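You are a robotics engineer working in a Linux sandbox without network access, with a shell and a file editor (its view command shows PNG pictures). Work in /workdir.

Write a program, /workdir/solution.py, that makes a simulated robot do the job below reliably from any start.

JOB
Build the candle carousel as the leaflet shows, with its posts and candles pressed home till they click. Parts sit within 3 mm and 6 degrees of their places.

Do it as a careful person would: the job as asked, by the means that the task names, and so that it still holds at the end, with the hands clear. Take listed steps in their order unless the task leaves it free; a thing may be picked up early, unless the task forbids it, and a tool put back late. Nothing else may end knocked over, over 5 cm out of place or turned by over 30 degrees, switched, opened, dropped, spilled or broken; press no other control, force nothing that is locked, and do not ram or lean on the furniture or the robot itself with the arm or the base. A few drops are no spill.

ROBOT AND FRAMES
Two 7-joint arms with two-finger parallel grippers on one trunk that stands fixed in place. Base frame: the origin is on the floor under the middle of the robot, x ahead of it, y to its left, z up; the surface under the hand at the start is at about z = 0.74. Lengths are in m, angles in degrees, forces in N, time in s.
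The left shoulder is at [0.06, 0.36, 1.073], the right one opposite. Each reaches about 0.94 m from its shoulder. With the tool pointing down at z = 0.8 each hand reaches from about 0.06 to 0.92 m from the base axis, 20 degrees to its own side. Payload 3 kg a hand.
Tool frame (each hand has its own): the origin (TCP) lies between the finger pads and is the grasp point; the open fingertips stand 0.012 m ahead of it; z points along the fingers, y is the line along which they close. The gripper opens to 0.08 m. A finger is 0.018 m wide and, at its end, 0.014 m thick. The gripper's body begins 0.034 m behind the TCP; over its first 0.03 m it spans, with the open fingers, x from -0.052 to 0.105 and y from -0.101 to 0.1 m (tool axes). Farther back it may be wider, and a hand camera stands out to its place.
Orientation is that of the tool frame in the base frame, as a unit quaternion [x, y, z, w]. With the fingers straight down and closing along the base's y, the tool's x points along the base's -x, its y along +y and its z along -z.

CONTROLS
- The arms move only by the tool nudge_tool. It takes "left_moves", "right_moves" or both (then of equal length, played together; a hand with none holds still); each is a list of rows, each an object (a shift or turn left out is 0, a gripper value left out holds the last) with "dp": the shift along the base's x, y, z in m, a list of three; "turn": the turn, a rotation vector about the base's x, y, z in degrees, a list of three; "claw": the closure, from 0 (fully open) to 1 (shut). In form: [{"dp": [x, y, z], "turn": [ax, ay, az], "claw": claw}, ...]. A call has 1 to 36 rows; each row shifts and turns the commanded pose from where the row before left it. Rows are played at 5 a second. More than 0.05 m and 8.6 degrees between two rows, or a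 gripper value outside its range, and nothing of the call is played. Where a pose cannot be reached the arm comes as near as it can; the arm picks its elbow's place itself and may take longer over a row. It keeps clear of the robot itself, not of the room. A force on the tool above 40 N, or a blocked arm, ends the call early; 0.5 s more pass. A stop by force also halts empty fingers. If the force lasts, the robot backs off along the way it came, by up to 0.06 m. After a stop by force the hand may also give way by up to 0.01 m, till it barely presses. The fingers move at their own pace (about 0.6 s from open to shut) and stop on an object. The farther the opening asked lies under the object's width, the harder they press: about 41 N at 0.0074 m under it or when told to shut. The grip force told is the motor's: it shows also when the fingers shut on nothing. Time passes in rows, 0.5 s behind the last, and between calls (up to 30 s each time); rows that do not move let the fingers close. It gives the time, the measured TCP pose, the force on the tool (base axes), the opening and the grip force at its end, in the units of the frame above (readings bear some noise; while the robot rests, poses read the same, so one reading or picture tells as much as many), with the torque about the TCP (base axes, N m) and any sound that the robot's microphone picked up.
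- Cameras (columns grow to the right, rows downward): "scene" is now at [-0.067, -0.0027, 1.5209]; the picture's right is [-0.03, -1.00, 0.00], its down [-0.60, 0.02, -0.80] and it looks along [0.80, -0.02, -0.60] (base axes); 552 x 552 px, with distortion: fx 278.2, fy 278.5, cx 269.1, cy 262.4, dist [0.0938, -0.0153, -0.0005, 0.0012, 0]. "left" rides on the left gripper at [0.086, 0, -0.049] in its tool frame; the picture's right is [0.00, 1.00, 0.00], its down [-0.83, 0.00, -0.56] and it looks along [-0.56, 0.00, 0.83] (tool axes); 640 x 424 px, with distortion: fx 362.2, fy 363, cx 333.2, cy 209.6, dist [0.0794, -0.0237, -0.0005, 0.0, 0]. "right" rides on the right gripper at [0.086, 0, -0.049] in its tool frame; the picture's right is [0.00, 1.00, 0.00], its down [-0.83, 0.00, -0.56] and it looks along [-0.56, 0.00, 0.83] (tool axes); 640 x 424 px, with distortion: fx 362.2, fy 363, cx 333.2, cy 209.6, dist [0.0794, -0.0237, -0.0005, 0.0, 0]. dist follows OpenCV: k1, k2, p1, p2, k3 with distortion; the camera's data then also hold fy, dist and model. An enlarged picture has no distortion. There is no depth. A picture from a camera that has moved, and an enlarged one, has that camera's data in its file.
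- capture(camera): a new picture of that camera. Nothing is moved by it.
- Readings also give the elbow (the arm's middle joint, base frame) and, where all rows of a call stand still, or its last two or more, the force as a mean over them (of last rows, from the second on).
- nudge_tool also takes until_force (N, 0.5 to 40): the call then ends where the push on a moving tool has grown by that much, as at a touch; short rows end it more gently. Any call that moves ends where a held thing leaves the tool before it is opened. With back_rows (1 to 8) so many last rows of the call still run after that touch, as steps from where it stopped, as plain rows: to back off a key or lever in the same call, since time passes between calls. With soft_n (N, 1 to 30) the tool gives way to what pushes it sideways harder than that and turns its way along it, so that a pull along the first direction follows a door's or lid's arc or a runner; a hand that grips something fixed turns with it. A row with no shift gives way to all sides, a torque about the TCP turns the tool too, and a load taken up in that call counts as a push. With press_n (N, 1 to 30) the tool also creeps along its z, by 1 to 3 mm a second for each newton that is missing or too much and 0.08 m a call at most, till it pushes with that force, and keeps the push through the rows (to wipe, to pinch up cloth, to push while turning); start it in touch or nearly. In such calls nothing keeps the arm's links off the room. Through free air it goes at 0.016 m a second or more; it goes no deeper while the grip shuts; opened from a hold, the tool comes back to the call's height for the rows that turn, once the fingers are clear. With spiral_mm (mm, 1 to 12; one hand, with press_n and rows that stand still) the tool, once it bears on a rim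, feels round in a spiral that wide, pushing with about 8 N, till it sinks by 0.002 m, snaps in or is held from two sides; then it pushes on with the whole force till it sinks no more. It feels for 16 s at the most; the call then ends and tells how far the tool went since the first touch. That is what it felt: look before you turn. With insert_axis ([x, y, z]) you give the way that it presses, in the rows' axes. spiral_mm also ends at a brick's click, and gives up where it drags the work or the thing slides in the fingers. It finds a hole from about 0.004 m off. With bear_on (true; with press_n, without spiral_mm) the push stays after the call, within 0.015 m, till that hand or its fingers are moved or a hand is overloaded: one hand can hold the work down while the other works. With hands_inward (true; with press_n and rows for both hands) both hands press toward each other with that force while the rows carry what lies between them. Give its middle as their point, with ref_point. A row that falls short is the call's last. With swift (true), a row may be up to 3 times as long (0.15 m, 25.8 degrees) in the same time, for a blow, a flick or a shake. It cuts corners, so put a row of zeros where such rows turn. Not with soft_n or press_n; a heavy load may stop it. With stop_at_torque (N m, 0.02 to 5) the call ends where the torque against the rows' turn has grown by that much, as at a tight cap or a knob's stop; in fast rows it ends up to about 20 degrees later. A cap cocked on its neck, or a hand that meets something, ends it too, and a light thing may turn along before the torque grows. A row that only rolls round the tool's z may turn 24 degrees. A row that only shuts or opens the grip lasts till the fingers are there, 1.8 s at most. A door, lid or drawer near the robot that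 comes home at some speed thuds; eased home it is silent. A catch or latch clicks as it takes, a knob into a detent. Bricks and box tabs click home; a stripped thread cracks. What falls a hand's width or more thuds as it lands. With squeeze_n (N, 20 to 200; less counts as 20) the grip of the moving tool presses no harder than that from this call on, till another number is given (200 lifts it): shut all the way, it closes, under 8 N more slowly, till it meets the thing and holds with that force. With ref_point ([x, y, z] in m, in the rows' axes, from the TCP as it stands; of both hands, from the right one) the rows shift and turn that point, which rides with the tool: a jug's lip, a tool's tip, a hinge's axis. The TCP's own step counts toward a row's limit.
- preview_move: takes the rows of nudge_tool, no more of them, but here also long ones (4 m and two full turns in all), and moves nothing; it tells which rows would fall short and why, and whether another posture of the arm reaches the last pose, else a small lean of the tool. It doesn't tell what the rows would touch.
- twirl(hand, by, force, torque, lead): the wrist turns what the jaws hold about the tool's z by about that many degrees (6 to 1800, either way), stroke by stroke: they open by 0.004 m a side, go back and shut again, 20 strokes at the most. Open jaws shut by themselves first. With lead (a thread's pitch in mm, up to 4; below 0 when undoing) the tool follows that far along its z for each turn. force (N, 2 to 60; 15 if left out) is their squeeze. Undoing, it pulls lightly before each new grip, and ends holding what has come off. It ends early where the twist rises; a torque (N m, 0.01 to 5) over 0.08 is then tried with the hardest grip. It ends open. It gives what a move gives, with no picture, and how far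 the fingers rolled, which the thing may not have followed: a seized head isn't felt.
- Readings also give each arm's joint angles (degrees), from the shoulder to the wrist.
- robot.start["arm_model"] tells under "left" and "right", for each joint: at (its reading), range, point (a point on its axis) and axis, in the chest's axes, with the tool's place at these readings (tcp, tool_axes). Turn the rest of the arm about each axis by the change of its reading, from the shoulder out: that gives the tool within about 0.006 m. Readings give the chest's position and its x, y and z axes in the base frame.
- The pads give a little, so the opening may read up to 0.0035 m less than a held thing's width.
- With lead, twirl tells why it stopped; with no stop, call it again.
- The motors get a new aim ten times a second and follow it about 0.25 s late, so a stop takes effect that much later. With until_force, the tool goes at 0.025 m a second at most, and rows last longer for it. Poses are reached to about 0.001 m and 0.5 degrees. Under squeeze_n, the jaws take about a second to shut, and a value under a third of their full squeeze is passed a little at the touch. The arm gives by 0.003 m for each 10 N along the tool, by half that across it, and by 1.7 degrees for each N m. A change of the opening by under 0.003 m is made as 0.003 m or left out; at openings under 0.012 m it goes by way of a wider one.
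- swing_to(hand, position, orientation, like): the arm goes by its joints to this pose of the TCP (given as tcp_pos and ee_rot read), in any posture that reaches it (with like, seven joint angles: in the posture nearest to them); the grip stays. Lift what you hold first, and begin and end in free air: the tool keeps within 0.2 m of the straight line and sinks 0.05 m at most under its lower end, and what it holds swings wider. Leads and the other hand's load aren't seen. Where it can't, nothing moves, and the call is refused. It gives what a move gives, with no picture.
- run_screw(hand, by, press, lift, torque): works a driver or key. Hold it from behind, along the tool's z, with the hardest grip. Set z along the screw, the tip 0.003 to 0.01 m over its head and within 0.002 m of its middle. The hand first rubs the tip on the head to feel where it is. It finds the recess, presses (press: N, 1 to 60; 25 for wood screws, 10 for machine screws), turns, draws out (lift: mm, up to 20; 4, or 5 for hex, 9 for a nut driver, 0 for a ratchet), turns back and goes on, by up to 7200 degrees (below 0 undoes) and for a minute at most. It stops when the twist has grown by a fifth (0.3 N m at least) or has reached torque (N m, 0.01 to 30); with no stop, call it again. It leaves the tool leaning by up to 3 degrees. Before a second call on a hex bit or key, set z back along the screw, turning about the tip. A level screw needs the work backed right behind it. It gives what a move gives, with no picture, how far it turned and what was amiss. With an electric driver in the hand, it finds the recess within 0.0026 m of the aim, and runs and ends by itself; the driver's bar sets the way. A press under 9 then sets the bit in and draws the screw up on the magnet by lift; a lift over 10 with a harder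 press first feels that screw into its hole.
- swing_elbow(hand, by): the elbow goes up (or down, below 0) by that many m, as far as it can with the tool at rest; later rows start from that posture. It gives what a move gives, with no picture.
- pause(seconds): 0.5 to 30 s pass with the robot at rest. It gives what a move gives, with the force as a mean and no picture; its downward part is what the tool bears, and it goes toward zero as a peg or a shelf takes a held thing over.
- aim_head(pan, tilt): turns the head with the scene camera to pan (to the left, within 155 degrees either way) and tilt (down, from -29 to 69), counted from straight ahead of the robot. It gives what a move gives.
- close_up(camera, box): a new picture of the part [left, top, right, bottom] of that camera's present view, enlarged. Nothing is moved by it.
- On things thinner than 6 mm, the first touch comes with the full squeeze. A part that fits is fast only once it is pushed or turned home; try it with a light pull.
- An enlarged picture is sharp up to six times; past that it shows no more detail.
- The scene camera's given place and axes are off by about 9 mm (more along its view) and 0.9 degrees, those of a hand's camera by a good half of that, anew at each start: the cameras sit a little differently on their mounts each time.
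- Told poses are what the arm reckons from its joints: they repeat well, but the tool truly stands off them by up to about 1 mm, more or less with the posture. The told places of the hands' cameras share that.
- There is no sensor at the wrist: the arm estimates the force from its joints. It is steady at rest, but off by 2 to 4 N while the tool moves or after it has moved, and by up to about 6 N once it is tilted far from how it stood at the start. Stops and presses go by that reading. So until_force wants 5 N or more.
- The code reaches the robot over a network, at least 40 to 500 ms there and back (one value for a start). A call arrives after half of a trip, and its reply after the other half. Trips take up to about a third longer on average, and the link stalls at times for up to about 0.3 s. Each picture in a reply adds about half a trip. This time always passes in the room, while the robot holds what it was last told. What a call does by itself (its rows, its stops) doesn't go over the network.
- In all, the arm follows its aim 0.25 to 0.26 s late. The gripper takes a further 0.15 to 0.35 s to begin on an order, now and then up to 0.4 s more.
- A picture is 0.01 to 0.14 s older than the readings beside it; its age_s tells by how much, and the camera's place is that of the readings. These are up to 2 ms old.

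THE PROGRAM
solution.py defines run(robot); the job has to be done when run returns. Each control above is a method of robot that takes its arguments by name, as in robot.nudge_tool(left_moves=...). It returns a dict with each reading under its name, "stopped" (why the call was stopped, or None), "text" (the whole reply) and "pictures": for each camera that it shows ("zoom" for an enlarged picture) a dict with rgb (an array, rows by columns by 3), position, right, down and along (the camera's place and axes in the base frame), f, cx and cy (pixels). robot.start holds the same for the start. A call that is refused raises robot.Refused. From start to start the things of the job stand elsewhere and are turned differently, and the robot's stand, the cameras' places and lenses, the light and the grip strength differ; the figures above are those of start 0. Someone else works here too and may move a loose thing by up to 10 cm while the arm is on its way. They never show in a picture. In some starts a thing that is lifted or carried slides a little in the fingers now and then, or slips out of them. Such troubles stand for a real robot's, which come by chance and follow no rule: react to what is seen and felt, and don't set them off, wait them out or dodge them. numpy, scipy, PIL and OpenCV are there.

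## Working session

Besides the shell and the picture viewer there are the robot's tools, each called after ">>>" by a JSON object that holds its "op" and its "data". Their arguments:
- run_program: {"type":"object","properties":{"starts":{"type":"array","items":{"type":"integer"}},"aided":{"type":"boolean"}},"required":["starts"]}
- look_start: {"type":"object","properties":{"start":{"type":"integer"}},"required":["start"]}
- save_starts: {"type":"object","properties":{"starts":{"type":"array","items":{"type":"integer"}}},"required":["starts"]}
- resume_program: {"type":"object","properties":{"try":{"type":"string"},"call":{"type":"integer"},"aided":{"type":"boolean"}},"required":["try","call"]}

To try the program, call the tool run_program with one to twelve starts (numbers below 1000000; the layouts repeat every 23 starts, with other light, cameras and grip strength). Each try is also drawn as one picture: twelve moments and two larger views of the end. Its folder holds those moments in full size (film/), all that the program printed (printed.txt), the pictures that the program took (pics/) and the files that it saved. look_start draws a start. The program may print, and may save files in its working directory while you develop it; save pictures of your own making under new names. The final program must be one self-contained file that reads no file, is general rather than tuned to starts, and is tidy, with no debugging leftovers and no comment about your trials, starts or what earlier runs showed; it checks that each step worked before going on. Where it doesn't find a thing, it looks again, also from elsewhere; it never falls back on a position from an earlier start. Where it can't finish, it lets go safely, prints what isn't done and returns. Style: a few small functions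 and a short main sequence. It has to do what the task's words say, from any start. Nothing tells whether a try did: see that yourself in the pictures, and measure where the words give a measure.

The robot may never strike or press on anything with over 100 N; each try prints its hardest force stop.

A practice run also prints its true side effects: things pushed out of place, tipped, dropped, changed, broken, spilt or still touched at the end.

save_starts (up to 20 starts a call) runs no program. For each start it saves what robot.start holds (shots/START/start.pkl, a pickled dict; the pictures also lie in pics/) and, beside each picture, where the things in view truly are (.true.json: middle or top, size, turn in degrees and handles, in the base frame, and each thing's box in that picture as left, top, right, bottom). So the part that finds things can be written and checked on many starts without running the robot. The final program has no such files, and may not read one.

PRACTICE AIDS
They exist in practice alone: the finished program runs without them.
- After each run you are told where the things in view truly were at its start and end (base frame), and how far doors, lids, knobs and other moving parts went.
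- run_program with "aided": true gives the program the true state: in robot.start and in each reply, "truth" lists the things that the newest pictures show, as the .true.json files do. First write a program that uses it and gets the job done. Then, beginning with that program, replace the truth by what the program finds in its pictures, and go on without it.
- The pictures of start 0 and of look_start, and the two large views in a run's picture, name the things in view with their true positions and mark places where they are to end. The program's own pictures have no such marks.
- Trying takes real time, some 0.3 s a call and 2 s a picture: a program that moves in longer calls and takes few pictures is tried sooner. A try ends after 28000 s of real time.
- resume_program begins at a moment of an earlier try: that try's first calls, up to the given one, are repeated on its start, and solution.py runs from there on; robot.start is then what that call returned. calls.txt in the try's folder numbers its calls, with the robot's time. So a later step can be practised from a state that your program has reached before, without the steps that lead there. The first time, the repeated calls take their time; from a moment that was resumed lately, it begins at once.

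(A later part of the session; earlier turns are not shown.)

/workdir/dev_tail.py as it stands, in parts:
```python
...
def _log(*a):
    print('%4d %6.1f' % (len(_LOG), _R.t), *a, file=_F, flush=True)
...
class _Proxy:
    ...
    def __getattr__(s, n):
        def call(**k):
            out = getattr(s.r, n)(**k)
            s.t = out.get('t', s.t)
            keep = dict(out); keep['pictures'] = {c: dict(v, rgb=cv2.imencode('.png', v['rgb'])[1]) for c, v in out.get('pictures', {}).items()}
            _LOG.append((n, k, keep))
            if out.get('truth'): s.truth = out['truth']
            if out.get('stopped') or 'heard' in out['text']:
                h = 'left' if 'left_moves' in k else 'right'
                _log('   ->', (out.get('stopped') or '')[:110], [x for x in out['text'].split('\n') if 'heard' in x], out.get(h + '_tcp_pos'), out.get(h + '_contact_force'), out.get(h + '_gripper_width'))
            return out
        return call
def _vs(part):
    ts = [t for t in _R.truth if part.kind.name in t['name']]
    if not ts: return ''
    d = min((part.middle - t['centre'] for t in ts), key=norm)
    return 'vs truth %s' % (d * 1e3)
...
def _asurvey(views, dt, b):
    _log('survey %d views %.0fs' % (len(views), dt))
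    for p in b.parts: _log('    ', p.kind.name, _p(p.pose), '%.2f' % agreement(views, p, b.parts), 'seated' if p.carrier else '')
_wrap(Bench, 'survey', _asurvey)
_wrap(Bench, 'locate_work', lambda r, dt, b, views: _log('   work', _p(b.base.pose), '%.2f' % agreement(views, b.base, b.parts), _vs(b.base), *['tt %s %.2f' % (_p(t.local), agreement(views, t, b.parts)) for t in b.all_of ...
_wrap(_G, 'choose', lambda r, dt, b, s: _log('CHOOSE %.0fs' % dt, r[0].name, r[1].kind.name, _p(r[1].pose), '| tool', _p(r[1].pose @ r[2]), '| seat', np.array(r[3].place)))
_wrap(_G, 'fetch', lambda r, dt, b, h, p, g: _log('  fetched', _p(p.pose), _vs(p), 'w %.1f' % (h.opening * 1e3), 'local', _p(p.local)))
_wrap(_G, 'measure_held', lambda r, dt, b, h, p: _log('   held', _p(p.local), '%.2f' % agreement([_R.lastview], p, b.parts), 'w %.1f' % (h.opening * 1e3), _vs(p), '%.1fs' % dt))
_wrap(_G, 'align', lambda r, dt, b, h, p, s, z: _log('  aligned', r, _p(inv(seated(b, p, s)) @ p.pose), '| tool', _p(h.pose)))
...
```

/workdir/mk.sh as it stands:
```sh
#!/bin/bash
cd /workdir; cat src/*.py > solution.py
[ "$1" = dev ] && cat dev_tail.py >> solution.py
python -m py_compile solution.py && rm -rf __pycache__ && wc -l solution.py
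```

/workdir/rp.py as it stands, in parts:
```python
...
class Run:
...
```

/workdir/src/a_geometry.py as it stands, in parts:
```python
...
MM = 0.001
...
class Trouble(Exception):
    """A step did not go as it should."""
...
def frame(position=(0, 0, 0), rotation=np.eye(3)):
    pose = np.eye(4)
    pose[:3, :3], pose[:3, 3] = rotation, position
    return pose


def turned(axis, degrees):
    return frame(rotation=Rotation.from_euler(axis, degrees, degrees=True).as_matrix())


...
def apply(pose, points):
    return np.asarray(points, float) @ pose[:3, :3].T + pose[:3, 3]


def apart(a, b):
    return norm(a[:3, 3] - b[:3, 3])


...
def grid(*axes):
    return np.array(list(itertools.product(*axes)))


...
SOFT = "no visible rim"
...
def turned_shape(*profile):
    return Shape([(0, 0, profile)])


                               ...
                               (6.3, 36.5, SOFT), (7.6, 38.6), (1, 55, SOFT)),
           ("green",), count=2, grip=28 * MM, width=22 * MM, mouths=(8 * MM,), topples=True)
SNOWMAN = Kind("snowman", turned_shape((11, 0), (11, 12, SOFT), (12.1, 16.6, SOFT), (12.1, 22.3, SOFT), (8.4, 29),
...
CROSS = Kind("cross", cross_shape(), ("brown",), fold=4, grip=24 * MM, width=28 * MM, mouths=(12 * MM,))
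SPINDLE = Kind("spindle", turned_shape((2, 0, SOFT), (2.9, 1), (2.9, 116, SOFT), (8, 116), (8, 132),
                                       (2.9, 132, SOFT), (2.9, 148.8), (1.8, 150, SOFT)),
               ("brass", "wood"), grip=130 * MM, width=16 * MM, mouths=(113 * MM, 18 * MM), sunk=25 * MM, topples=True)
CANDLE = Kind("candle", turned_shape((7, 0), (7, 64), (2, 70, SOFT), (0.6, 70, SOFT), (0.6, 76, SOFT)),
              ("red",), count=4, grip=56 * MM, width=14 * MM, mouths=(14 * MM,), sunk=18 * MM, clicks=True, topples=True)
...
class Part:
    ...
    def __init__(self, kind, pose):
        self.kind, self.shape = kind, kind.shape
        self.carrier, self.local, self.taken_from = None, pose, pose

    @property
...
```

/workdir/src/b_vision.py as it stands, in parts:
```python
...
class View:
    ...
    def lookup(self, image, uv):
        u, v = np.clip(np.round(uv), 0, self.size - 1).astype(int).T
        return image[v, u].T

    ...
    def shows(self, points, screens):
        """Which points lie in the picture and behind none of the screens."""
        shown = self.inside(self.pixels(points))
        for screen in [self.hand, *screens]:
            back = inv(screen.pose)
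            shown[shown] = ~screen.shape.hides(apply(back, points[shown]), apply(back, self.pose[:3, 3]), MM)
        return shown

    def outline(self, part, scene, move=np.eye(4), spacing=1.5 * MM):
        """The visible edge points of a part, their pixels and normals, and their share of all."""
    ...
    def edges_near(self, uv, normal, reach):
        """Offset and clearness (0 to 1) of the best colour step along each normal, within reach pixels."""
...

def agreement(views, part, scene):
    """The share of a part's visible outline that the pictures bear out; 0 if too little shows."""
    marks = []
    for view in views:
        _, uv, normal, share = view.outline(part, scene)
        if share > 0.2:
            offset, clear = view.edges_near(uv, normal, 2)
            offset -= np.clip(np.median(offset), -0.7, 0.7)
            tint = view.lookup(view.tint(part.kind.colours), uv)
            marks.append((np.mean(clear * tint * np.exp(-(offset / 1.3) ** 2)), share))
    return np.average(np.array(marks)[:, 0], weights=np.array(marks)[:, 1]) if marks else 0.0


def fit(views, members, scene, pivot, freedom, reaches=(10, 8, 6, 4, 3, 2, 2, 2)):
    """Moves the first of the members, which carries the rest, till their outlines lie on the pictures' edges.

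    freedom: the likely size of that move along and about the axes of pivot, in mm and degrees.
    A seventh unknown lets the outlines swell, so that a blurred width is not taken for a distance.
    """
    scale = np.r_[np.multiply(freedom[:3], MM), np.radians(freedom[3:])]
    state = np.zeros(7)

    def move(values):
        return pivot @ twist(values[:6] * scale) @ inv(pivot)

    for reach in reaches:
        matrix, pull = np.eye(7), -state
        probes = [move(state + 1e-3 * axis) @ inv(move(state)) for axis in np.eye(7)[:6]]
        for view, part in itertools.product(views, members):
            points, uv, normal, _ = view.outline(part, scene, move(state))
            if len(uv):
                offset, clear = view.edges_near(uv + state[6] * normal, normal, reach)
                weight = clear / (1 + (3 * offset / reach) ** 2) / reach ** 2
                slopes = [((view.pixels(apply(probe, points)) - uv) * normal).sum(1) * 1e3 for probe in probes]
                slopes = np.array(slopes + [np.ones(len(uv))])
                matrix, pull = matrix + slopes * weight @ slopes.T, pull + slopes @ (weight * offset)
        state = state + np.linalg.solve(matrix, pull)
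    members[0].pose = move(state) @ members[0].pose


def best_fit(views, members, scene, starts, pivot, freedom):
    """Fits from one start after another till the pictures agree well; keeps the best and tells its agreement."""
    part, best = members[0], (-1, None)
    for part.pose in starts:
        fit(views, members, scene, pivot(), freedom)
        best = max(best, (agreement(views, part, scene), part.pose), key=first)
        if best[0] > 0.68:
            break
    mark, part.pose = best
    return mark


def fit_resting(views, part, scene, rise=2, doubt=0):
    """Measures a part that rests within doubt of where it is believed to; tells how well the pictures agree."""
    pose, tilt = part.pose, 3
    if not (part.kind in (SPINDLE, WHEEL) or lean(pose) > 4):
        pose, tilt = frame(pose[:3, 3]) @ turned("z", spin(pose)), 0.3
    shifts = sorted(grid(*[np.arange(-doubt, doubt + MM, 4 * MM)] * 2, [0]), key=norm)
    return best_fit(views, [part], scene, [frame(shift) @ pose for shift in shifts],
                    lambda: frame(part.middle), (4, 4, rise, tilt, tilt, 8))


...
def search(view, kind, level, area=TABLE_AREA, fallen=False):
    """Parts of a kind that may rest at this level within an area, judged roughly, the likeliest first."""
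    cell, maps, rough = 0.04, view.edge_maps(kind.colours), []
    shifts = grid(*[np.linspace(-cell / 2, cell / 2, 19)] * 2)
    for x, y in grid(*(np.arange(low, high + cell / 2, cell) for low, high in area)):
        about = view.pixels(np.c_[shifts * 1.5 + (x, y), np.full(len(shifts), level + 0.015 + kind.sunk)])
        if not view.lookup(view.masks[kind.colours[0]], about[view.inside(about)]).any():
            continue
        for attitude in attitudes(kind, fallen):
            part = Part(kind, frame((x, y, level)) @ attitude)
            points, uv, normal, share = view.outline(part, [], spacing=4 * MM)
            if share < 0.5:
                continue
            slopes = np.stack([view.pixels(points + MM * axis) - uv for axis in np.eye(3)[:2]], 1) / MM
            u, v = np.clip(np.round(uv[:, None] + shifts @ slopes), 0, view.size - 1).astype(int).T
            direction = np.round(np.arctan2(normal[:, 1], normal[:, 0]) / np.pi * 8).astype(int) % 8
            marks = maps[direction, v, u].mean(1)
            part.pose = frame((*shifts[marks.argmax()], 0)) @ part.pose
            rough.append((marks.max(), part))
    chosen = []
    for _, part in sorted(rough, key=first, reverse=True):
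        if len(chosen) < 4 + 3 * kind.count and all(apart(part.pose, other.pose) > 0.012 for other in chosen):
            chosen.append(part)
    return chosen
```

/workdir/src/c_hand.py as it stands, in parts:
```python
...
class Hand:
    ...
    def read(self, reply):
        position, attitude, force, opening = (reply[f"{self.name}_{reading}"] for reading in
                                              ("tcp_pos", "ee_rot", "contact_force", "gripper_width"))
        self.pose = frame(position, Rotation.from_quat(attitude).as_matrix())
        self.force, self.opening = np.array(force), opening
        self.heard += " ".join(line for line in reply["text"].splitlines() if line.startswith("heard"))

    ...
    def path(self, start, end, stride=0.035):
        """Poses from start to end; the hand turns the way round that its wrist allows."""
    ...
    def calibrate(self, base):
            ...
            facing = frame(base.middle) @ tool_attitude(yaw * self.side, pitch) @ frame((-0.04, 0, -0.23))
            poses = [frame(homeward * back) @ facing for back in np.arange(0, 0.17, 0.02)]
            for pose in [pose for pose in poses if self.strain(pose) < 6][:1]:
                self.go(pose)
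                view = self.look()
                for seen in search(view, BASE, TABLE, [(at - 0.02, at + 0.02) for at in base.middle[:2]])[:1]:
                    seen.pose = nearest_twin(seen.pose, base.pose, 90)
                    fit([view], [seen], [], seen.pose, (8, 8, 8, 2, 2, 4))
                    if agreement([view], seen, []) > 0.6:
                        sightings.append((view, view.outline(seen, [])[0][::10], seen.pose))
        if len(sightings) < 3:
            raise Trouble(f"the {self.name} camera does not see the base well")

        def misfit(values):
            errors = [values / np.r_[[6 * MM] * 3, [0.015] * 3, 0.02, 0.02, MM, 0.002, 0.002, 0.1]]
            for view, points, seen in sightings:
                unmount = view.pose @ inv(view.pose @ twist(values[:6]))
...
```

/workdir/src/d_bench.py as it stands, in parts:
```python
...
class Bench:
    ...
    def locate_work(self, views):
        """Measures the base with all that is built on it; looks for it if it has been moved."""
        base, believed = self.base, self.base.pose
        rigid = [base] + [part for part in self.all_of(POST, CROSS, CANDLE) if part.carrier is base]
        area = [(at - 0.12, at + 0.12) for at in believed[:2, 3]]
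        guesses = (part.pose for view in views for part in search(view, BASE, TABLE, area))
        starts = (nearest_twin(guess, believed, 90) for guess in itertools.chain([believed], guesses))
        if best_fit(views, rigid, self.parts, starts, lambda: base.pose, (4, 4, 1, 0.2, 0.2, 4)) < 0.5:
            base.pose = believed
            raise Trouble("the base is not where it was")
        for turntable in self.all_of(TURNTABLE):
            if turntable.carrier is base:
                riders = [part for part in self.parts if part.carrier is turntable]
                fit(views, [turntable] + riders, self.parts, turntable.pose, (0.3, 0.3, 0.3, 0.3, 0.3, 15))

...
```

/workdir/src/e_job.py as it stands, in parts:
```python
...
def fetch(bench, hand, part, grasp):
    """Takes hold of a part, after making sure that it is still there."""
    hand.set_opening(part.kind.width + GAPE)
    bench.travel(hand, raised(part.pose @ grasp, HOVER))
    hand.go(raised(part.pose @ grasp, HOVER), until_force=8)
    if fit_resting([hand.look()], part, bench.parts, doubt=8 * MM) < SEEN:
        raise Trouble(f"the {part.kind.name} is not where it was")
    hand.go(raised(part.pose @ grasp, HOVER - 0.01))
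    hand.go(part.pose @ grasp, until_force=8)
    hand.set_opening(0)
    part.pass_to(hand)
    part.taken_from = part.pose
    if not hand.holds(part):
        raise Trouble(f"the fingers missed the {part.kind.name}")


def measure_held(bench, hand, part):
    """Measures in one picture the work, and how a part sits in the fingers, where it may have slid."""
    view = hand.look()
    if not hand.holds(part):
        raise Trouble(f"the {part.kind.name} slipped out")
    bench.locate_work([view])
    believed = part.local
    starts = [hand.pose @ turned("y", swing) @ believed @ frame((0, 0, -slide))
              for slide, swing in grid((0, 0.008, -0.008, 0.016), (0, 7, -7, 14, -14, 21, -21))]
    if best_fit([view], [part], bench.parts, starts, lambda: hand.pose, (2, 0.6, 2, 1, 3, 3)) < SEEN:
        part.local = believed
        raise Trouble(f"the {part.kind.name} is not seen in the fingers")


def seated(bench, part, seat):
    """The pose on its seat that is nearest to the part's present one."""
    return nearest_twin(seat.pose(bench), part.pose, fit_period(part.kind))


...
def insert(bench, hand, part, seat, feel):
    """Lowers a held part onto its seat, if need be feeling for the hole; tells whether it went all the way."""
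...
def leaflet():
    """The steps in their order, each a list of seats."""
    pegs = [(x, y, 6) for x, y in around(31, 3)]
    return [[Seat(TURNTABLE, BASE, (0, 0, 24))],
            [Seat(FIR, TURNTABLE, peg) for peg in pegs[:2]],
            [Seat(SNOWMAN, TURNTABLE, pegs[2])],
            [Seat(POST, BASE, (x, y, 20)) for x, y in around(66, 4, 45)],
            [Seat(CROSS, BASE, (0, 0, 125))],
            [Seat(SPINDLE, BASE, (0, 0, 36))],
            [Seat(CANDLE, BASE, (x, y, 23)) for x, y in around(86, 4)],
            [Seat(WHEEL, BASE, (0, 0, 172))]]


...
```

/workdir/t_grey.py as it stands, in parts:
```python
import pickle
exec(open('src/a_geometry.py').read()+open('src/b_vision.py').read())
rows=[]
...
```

```bash
cd /workdir && python - <<'E'
s=open('src/a_geometry.py').read()
s=s.replace('turned_shape((7, 0), (7, 64),','turned_shape((5, 0), (7, 2), (7, 64),')
s=s.replace('("green",), count=2, grip=28 * MM, width=22 * MM','("green",), count=2, grip=32 * MM, width=21 * MM')
s=s.replace('turned_shape((2, 0, SOFT), (2.9, 1), (2.9, 116, SOFT)','turned_shape((1.8, 0), (2.9, 2), (2.9, 116, SOFT)')
open('src/a_geometry.py','w').write(s)
s=open('src/b_vision.py').read()
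old=s[s.index('def agreement'):s.index('def fit(')]
new='''def agreement(views, members, scene):
    """The share of the parts' visible outline that the pictures bear out; 0 if too little shows.

    Edges of a rare direction count more, so that the ends of a slim part matter beside its sides.
    """
    marks, weights = [0], [1e-6]
    for view, part in itertools.product(views, members):
        _, uv, normal, share = view.outline(part, scene)
        if share > 0.2:
            offset, clear = view.edges_near(uv, normal, 2)
            offset -= np.clip(np.median(offset), -0.7, 0.7)
            tint, direction = view.lookup(view.tint(part.kind.colours), uv), octant(normal)
            marks.extend(clear * tint * np.exp(-(offset / 1.3) ** 2))
            weights.extend(np.bincount(direction)[direction] ** -BAL)
    return np.average(marks, weights=weights)


BAL = 0.5


def octant(normals):
    return np.round(np.arctan2(normals[:, 1], normals[:, 0]) / np.pi * 8).astype(int) % 8


'''
s=s.replace(old,new)
s=s.replace('''            direction = np.round(np.arctan2(normal[:, 1], normal[:, 0]) / np.pi * 8).astype(int) % 8
            marks = maps[direction, v, u].mean(1)''','''            marks = maps[octant(normal), v, u].mean(1)''')
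s=s.replace('agreement(views, part, scene), part.pose','agreement(views, members, scene), part.pose')
open('src/b_vision.py','w').write(s)
s=open('src/c_hand.py').read()
s=s.replace('agreement([view], seen, [])','agreement([view], [seen], [])')
open('src/c_hand.py','w').write(s)
s=open('src/e_job.py').read()
s=s.replace('(0, 0, 172)','(0, 0, 168)')
open('src/e_job.py','w').write(s)
s=open('dev_tail.py').read()
s=s.replace('agreement(views, p, b.parts)','agreement(views, [p], b.parts)').replace('agreement(views, b.base, b.parts)','agreement(views, [b.base], b.parts)').replace('agreement(views, t, b.parts)','agreement(views, [t], b.parts)').replace('agreement([_R.lastview], p,','agreement([_R.lastview], [p],')
open('dev_tail.py','w').write(s)
E
cat > /tmp/b.py <<'E'
import sys; sys.path.insert(0,'/workdir')
import rp
from rp import *
for run,calls in (('013_start0',(13,33,40,60,65,91,111,134,144,166,176,201,211)),('012_start8',(159,162,184,209,230,233,255,536,540))):
  R=Run(run)
  for c in calls:
    if c not in R.views: continue
    V,parts=R.view(c)
    held=[p for p in parts if p.carrier is V.hand]
    if not held: continue
    p=held[0];l0=p.local
    fit([V],[p],parts,V.hand.pose,(1,0.6,1,1,2,2),(8,6,4,3,2,2));l1=p.local
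    s='%d %-9s d %s '%(c,p.kind.name,(l1-l0)[:3,3]*1e3)
    for rp.BAL in (0,0.5,1.0):
        m=[]
        for T in (l1,l1@frame((0,0,-.004)),l1@frame((0,0,.004)),turned('y',4)@l1,turned('y',-4)@l1):
            p.local=T;m.append(agreement([V],[p],parts))
        s+=' | '+' '.join('%2.0f'%(100*x) for x in m)
    print(s)
E
python /tmp/b.py
```

```text
13 spindle   d [ 0.1 -0.6  0.1]  | 69 48 54 46 64 | 65 28 34 41 46 | 54 11 16 35 29
33 spindle   d [ 0.8 -0.7  0.2]  | 66 48 49 44 60 | 67 33 29 36 45 | 62 22 10 25 29
40 spindle   d [1.1 0.2 0.1]  | 78 44 44 52 52 | 78 28 34 41 42 | 78 14 27 31 32
60 candle    d [0.5 1.2 0.2]  | 41 18 26  9 29 | 46 15 26  5 27 | 50 13 29  3 29
65 candle    d [0.3 1.2 0.1]  | 69 41 48 28 47 | 72 25 40 17 38 | 77 14 39  8 34
91 candle    d [0.3 0.6 0.1]  | 66 37 57 23 42 | 62 22 43 15 33 | 57 11 36  9 31
111 candle    d [-0.5  0.5  0.4]  | 73 43 61 40 51 | 71 26 49 23 40 | 70 13 47  9 35
134 candle    d [ 0.2 -1.3  0.1]  | 69 37 47 20 55 | 72 20 40 11 47 | 72  7 38  4 44
144 candle    d [ 0.2 -1.2  0.1]  | 75 45 41 26 59 | 77 24 31 14 41 | 80  8 23  5 28
166 candle    d [-0.2  0.5 -0. ]  | 68 37 45 29 58 | 71 20 34 16 43 | 71  7 30  6 33
176 candle    d [-0.1  0.2  0. ]  | 83 50 58 41 62 | 81 26 47 22 45 | 78  9 42  8 33
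201 vane wheel d [-0.5 -0.4 -0.3]  | 79 10 14 27 32 | 81 11 17 28 31 | 82 17 21 28 30
211 vane wheel d [-0.5 -0.4 -0.3]  | 78  9 16 27 32 | 80 11 20 27 31 | 82 16 24 28 31
159 fir       d [-0.2  0.4  0.4]  | 85 16 19 43 66 | 84 17 19 43 67 | 84 17 19 44 67
162 fir       d [ 0. -0. -0.]  | 85 15 19 42 63 | 85 16 20 43 64 | 85 16 20 44 65
184 fir       d [-0.1 -0.1  0. ]  | 83 13 14 49 59 | 85 13 14 49 60 | 86 12 14 50 61
209 snowman   d [-0.1 -0.  -0. ]  | 89 34  0 39 35 | 90 33  0 34 33 | 92 32  0 31 31
540 cross     d [0.2 0.1 0.2]  | 81 20 17 26 25 | 83 22 19 24 24 | 85 25 21 23 24
```

```bash
cd /workdir && python - <<'E'
from rp import *
R=Run('013_start0')
for i in (55,56,57,58,59):
    n,k,o=R.log[i];print(n,list(o['pictures']),len(o.get('truth',[])),o['t'],[ (t['centre'],t.get('tilt')) for t in o.get('truth',[]) if 'candle' in t['name']])
print(R.log[57][2]['text'])
print(R.log[59][2]['truth'][:3])
E
```

```text
nudge_tool [] 16 642.9 [([0.566, -0.169, 0.781], 0), ([0.565, -0.23, 0.781], 0), ([0.565, -0.29, 0.781], 0), ([0.565, -0.35, 0.781], 0)]
nudge_tool [] 16 644.9 [([0.566, -0.17, 0.986], 0), ([0.565, -0.23, 0.781], 0), ([0.565, -0.29, 0.781], 0), ([0.565, -0.35, 0.781], 0)]
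nudge_tool [] 16 648.9 [([0.696, 0.023, 0.986], 1), ([0.565, -0.23, 0.781], 0), ([0.565, -0.29, 0.781], 0), ([0.565, -0.35, 0.781], 0)]
nudge_tool [] 16 650.0 [([0.696, 0.023, 0.986], 1), ([0.565, -0.23, 0.781], 0), ([0.565, -0.29, 0.781], 0), ([0.565, -0.35, 0.781], 0)]Traceback (most recent call last):
  File "<stdin>", line 4, in <module>
KeyError: 't'
```

```bash
cd /workdir && python - <<'E'
s=open('src/b_vision.py').read()
s=s.replace("** -BAL)","** -0.7)").replace("BAL = 0.5\n\n\n","")
old=s[s.index('def best_fit'):s.index('def fit_resting')]
new='''def best_fit(views, members, scene, starts, pivot, freedom):
    """Fits from one start after another till the pictures agree well, and tells how well.

    The first start is the likeliest: another has to beat it clearly.
    """
    part, fits = members[0], []
    for part.pose in starts:
        fit(views, members, scene, pivot(), freedom)
        mark = agreement(views, members, scene)
        fits.append((mark + (0 if fits else 0.1), mark, part.pose))
        if fits[-1][0] > 0.72:
            break
    _, mark, part.pose = max(fits, key=first)
    return mark


'''
s=s.replace(old,new)
open('src/b_vision.py','w').write(s)
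s=open('src/a_geometry.py').read()
s=s.replace("        self.carrier, self.local, self.taken_from = None, pose, pose\n","        self.carrier, self.local = None, pose\n        self.taken_from = self.gripped = None\n")
open('src/a_geometry.py','w').write(s)
s=open('src/d_bench.py').read()
s=s.replace('''        area = [(at - 0.12''','''        if max(view.outline(part, self.parts)[3] for view in views for part in rigid) < 0.25:
            return
        area = [(at - 0.12''')
open('src/d_bench.py','w').write(s)
s=open('src/e_job.py').read()
s=s.replace("    part.taken_from = part.pose\n","    part.taken_from, part.gripped = part.pose, part.local\n")
old=s[s.index('    believed = part.local'):s.index('def seated')]
new='''    starts = [hand.pose @ turned("y", swing) @ part.gripped @ frame((0, 0, -slide))
              for slide, swing in grid((0, 0.006, -0.006, 0.012), (0, 6, -6, 12, -12, 18, -18))]
    if best_fit([view], [part], bench.parts, starts, lambda: hand.pose, (1, 0.6, 1.5, 1, 2, 3)) < 0.3:
        part.local = part.gripped
        raise Trouble(f"the {part.kind.name} is not seen in the fingers")
    if apart(part.local, part.gripped) > 2.5 * MM:
        part.gripped = part.local


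'''
s=s.replace(old,new)
open('src/e_job.py','w').write(s)
s=open('dev_tail.py').read()
s=s.replace("            if out.get('truth'): s.truth = out['truth']\n","            if out.get('truth'): s.truth = out['truth']; _watch(out)\n")
s=s.replace("def _vs(part):",'''_W = {}
def _watch(out):
    if not _B or 'left_tcp_pos' not in out or len(out['truth']) != 16: return
    T = out['truth']; held = {}
    for p in _B[0].parts:
        if isinstance(p.carrier, Hand):
            n = p.carrier.name; tool = frame(out[n + '_tcp_pos'], Rotation.from_quat(out[n + '_ee_rot']).as_matrix())
            if getattr(p, '_i', None) is None:
                p._i = min((i for i in range(16) if p.kind.name in T[i]['name']), key=lambda i: norm(p.middle - T[i]['centre']))
            held[p._i] = n, tool, out[n + '_gripper_width']
        else: p._i = None
    for i, t in enumerate(T):
        if i in held: key, v = held[i][0], apply(inv(held[i][1]), t['centre']) * 1e3
        else: key, v = 'world', np.array(t['centre']) * 1e3
        if i in _W and _W[i][0] == key:
            if norm(v - _W[i][1]) < (2.0 if i in held else 3): continue
            if not (key == 'world' and 0 in held): _log('  ** SLID' if i in held else '  ** MOVED', t['name'], v - _W[i][1], 'now', np.array(t['centre']) * 1e3, 'tilt', t.get('tilt'), 'w %.1f' % (held[i][2] * 1e3) if i in held else '')
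        _W[i] = key, v
def _vs(part):''')
open('dev_tail.py','w').write(s)
E
./mk.sh dev
```

```text
1144 solution.py
```

>>> {"op": "run_program", "data": {"starts": [1,2,3,4], "aided": true}}

```text
start 1: the program ran to its end; ended at 999 s after 577 calls; force stops 0; side effects: none; picture: runs/014_start1/film.png
truly, at the start (base frame, m): carousel base middle [0.77, 0.015, 0.758], turned -90.0 degrees; carousel turntable middle [0.733, 0.202, 0.761], turned -7.0 degrees; wooden snowman middle [0.705, 0.286, 0.773], turned -149.0 degrees; wooden fir middle [0.811, 0.331, 0.773], turned -89.0 degrees; wooden fir middle [0.825, 0.388, 0.773], turned 71.0 degrees; top cross middle [0.721, 0.384, 0.758], turned 93.0 degrees; brass spindle middle [0.628, 0.192, 0.821], turned -90.0 degrees; vane wheel middle [0.783, -0.233, 0.769], turned -61.0 degrees; turned post middle [0.865, 0.38, 0.804], turned -90.0 degrees; turned post middle [0.865, 0.32, 0.804], turned -90.0 degrees; turned post middle [0.865, 0.26, 0.804], turned -90.0 degrees; turned post middle [0.865, 0.2, 0.804], turned -90.0 degrees; slim candle middle [0.615, -0.17, 0.781], turned -90.0 degrees; slim candle middle [0.615, -0.23, 0.781], turned -90.0 degrees; slim candle middle [0.615, -0.29, 0.781], turned -90.0 degrees; slim candle middle [0.615, -0.35, 0.781], turned -90.0 degrees
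truly, at the end (base frame, m): carousel base middle [0.661, 0.014, 0.758], turned -89.0 degrees; carousel turntable middle [0.661, 0.014, 0.779], turned -75.0 degrees; wooden snowman middle [0.631, 0.006, 0.797], turned 133.0 degrees; wooden fir middle [0.669, 0.043, 0.797], turned -28.0 degrees; wooden fir middle [0.683, -0.008, 0.797], turned 88.0 degrees; top cross middle [0.661, 0.013, 0.877], turned 90.0 degrees; vane wheel middle [0.661, 0.013, 0.931], turned -44.0 degrees; turned post middle [0.615, -0.033, 0.819], turned -119.0 degrees; turned post middle [0.707, 0.061, 0.819], turned -73.0 degrees; turned post middle [0.708, -0.032, 0.819], turned -101.0 degrees; turned post middle [0.614, 0.06, 0.819], turned -108.0 degrees; slim candle middle [0.662, -0.072, 0.798], turned -60.0 degrees; slim candle middle [0.66, 0.1, 0.798], turned -123.0 degrees; slim candle middle [0.575, 0.013, 0.798], turned -146.0 degrees; slim candle middle [0.747, 0.015, 0.798], turned 46.0 degrees
Trying again: the left hand was stopped on its way.
Trying again: the vane wheel is not seen in the fingers.
The carousel is built.

start 2: the program ran to its end; ended at 822 s after 501 calls; force stops 0; side effects: none; picture: runs/014_start2/film.png
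truly, at the start (base frame, m): carousel base middle [0.72, -0.035, 0.758], turned -90.0 degrees; carousel turntable middle [0.679, 0.157, 0.761], turned 36.0 degrees; wooden snowman middle [0.599, 0.34, 0.773], turned -114.0 degrees; wooden fir middle [0.578, 0.278, 0.773], turned 1.0 degrees; wooden fir middle [0.585, 0.179, 0.773], turned 90.0 degrees; top cross middle [0.703, 0.325, 0.758], turned 9.0 degrees; brass spindle middle [0.578, 0.142, 0.821], turned -90.0 degrees; vane wheel middle [0.736, -0.283, 0.769], turned -167.0 degrees; turned post middle [0.815, 0.33, 0.804], turned -90.0 degrees; turned post middle [0.815, 0.27, 0.804], turned -90.0 degrees; turned post middle [0.815, 0.21, 0.804], turned -90.0 degrees; turned post middle [0.815, 0.15, 0.804], turned -90.0 degrees; slim candle middle [0.557, -0.219, 0.781], turned -91.0 degrees; slim candle middle [0.555, -0.278, 0.781], turned -91.0 degrees; slim candle middle [0.554, -0.338, 0.781], turned -91.0 degrees; slim candle middle [0.553, -0.398, 0.781], turned -91.0 degrees
truly, at the end (base frame, m): carousel base middle [0.611, -0.038, 0.758], turned -91.0 degrees; carousel turntable middle [0.61, -0.038, 0.779], turned 74.0 degrees; wooden snowman middle [0.64, -0.046, 0.797], turned -116.0 degrees; wooden fir middle [0.589, -0.059, 0.797], turned -75.0 degrees; wooden fir middle [0.603, -0.008, 0.797], turned -29.0 degrees; top cross middle [0.61, -0.037, 0.877], turned -1.0 degrees; brass spindle middle [0.611, -0.037, 0.851], turned -136.0 degrees; vane wheel middle [0.611, -0.037, 0.931], turned 179.0 degrees; turned post middle [0.657, -0.085, 0.819], turned -90.0 degrees; turned post middle [0.563, -0.084, 0.819], turned 179.0 degrees; turned post middle [0.565, 0.01, 0.819], turned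 -90.0 degrees; turned post middle [0.658, 0.009, 0.819], turned -122.0 degrees; slim candle middle [0.612, 0.048, 0.798], turned -124.0 degrees; slim candle middle [0.697, -0.039, 0.798], turned 30.0 degrees; slim candle middle [0.525, -0.036, 0.798], turned -147.0 degrees; slim candle middle [0.61, -0.124, 0.798], turned -60.0 degrees
Trying again: the base is not where it was.
The carousel is built.

start 3: the program ran to its end; ended at 624 s after 323 calls; force stops 0; side effects: none; picture: runs/014_start3/film.png
truly, at the start (base frame, m): carousel base middle [0.659, -0.042, 0.758], turned -90.0 degrees; carousel turntable middle [0.615, 0.158, 0.761], turned -90.0 degrees; wooden snowman middle [0.71, 0.344, 0.773], turned 167.0 degrees; wooden fir middle [0.515, 0.278, 0.773], turned -90.0 degrees; wooden fir middle [0.527, 0.193, 0.773], turned 109.0 degrees; top cross middle [0.615, 0.316, 0.758], turned 79.0 degrees; brass spindle middle [0.528, 0.142, 0.821], turned -90.0 degrees; vane wheel middle [0.705, -0.284, 0.769], turned -170.0 degrees; turned post middle [0.765, 0.33, 0.804], turned -90.0 degrees; turned post middle [0.765, 0.27, 0.804], turned -90.0 degrees; turned post middle [0.765, 0.21, 0.804], turned -90.0 degrees; turned post middle [0.765, 0.15, 0.804], turned -90.0 degrees; slim candle middle [0.508, -0.212, 0.781], turned -91.0 degrees; slim candle middle [0.506, -0.272, 0.781], turned -91.0 degrees; slim candle middle [0.505, -0.332, 0.781], turned -91.0 degrees; slim candle middle [0.503, -0.392, 0.781], turned -91.0 degrees
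truly, at the end (base frame, m): carousel base middle [0.6, -0.036, 0.758], turned -91.0 degrees; carousel turntable middle [0.6, -0.036, 0.779], turned -43.0 degrees; wooden snowman middle [0.71, 0.344, 0.773], turned 167.0 degrees; wooden fir middle [0.579, -0.059, 0.797], turned 164.0 degrees; wooden fir middle [0.49, 0.202, 0.756], turned 122.0 degrees; top cross middle [0.615, 0.316, 0.758], turned 79.0 degrees; brass spindle middle [0.528, 0.142, 0.821], turned -90.0 degrees; vane wheel middle [0.705, -0.284, 0.769], turned -170.0 degrees; turned post middle [0.765, 0.33, 0.804], turned -90.0 degrees; turned post middle [0.765, 0.27, 0.804], turned -90.0 degrees; turned post middle [0.765, 0.21, 0.804], turned -90.0 degrees; turned post middle [0.765, 0.15, 0.804], turned -90.0 degrees; slim candle middle [0.508, -0.212, 0.781], turned -91.0 degrees; slim candle middle [0.506, -0.272, 0.781], turned -91.0 degrees; slim candle middle [0.505, -0.332, 0.781], turned -91.0 degrees; slim candle middle [0.503, -0.392, 0.781], turned -91.0 degrees
Trying again: the left hand was stopped on its way.
Trying again: the fir is not where it was.
Trying again: the fir is not where it was.
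Trying again: the fir is not where it was.
Trying again: the fir is not where it was.
Trying again: the fir is not where it was.
Trying again: the fir is not where it was.
Stopped: the fir is not where it was. Not in place: fir, snowman, post, post, post, post, cross, spindle, candle, candle, candle, candle, vane wheel.

start 4: the program ran to its end; ended at 1215 s after 636 calls; force stops 3, the hardest at 43 N; side effects: none; picture: runs/014_start4/film.png
truly, at the start (base frame, m): carousel base middle [0.69, 0.113, 0.758], turned -89.0 degrees; carousel turntable middle [0.696, 0.298, 0.761], turned -20.0 degrees; wooden snowman middle [0.534, 0.487, 0.773], turned -89.0 degrees; wooden fir middle [0.555, 0.444, 0.773], turned -126.0 degrees; wooden fir middle [0.551, 0.385, 0.773], turned 88.0 degrees; top cross middle [0.66, 0.448, 0.758], turned -89.0 degrees; brass spindle middle [0.549, 0.289, 0.821], turned -89.0 degrees; vane wheel middle [0.688, -0.204, 0.769], turned 86.0 degrees; turned post middle [0.785, 0.48, 0.804], turned -89.0 degrees; turned post middle [0.785, 0.42, 0.804], turned -89.0 degrees; turned post middle [0.786, 0.36, 0.804], turned -89.0 degrees; turned post middle [0.786, 0.3, 0.804], turned -89.0 degrees; slim candle middle [0.495, -0.07, 0.781], turned -87.0 degrees; slim candle middle [0.498, -0.13, 0.781], turned -87.0 degrees; slim candle middle [0.501, -0.19, 0.781], turned -87.0 degrees; slim candle middle [0.503, -0.25, 0.781], turned -87.0 degrees
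truly, at the end (base frame, m): carousel base middle [0.6, 0.113, 0.758], turned -90.0 degrees; carousel turntable middle [0.601, 0.114, 0.779], turned -91.0 degrees; wooden fir middle [0.616, 0.14, 0.797], turned 160.0 degrees; wooden fir middle [0.615, 0.087, 0.797], turned 87.0 degrees; top cross middle [0.601, 0.113, 0.877], turned -90.0 degrees; vane wheel middle [0.688, -0.204, 0.769], turned 86.0 degrees; turned post middle [0.554, 0.067, 0.819], turned -118.0 degrees; turned post middle [0.553, 0.16, 0.819], turned -104.0 degrees; turned post middle [0.647, 0.16, 0.819], turned -149.0 degrees; turned post middle [0.647, 0.067, 0.819], turned -104.0 degrees; slim candle middle [0.686, 0.114, 0.798], turned 169.0 degrees; slim candle middle [0.514, 0.113, 0.798], turned -11.0 degrees; slim candle middle [0.504, -0.213, 0.771], turned -166.0 degrees; slim candle middle [0.6, 0.199, 0.798], turned -74.0 degrees; brown parts board middle [0.66, 0.388, 0.752], turned -90.0 degrees
Trying again: the candle does not go onto its seat.
Trying again: no hand can bring a candle to its seat.
Trying again: no hand can bring a candle to its seat.
Trying again: no hand can bring a candle to its seat.
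Trying again: no hand can bring a candle to its seat.
Trying again: no hand can bring a candle to its seat.
Trying again: no hand can bring a candle to its seat.
Stopped: no hand can bring a candle to its seat. Not in place: candle, vane wheel.
```

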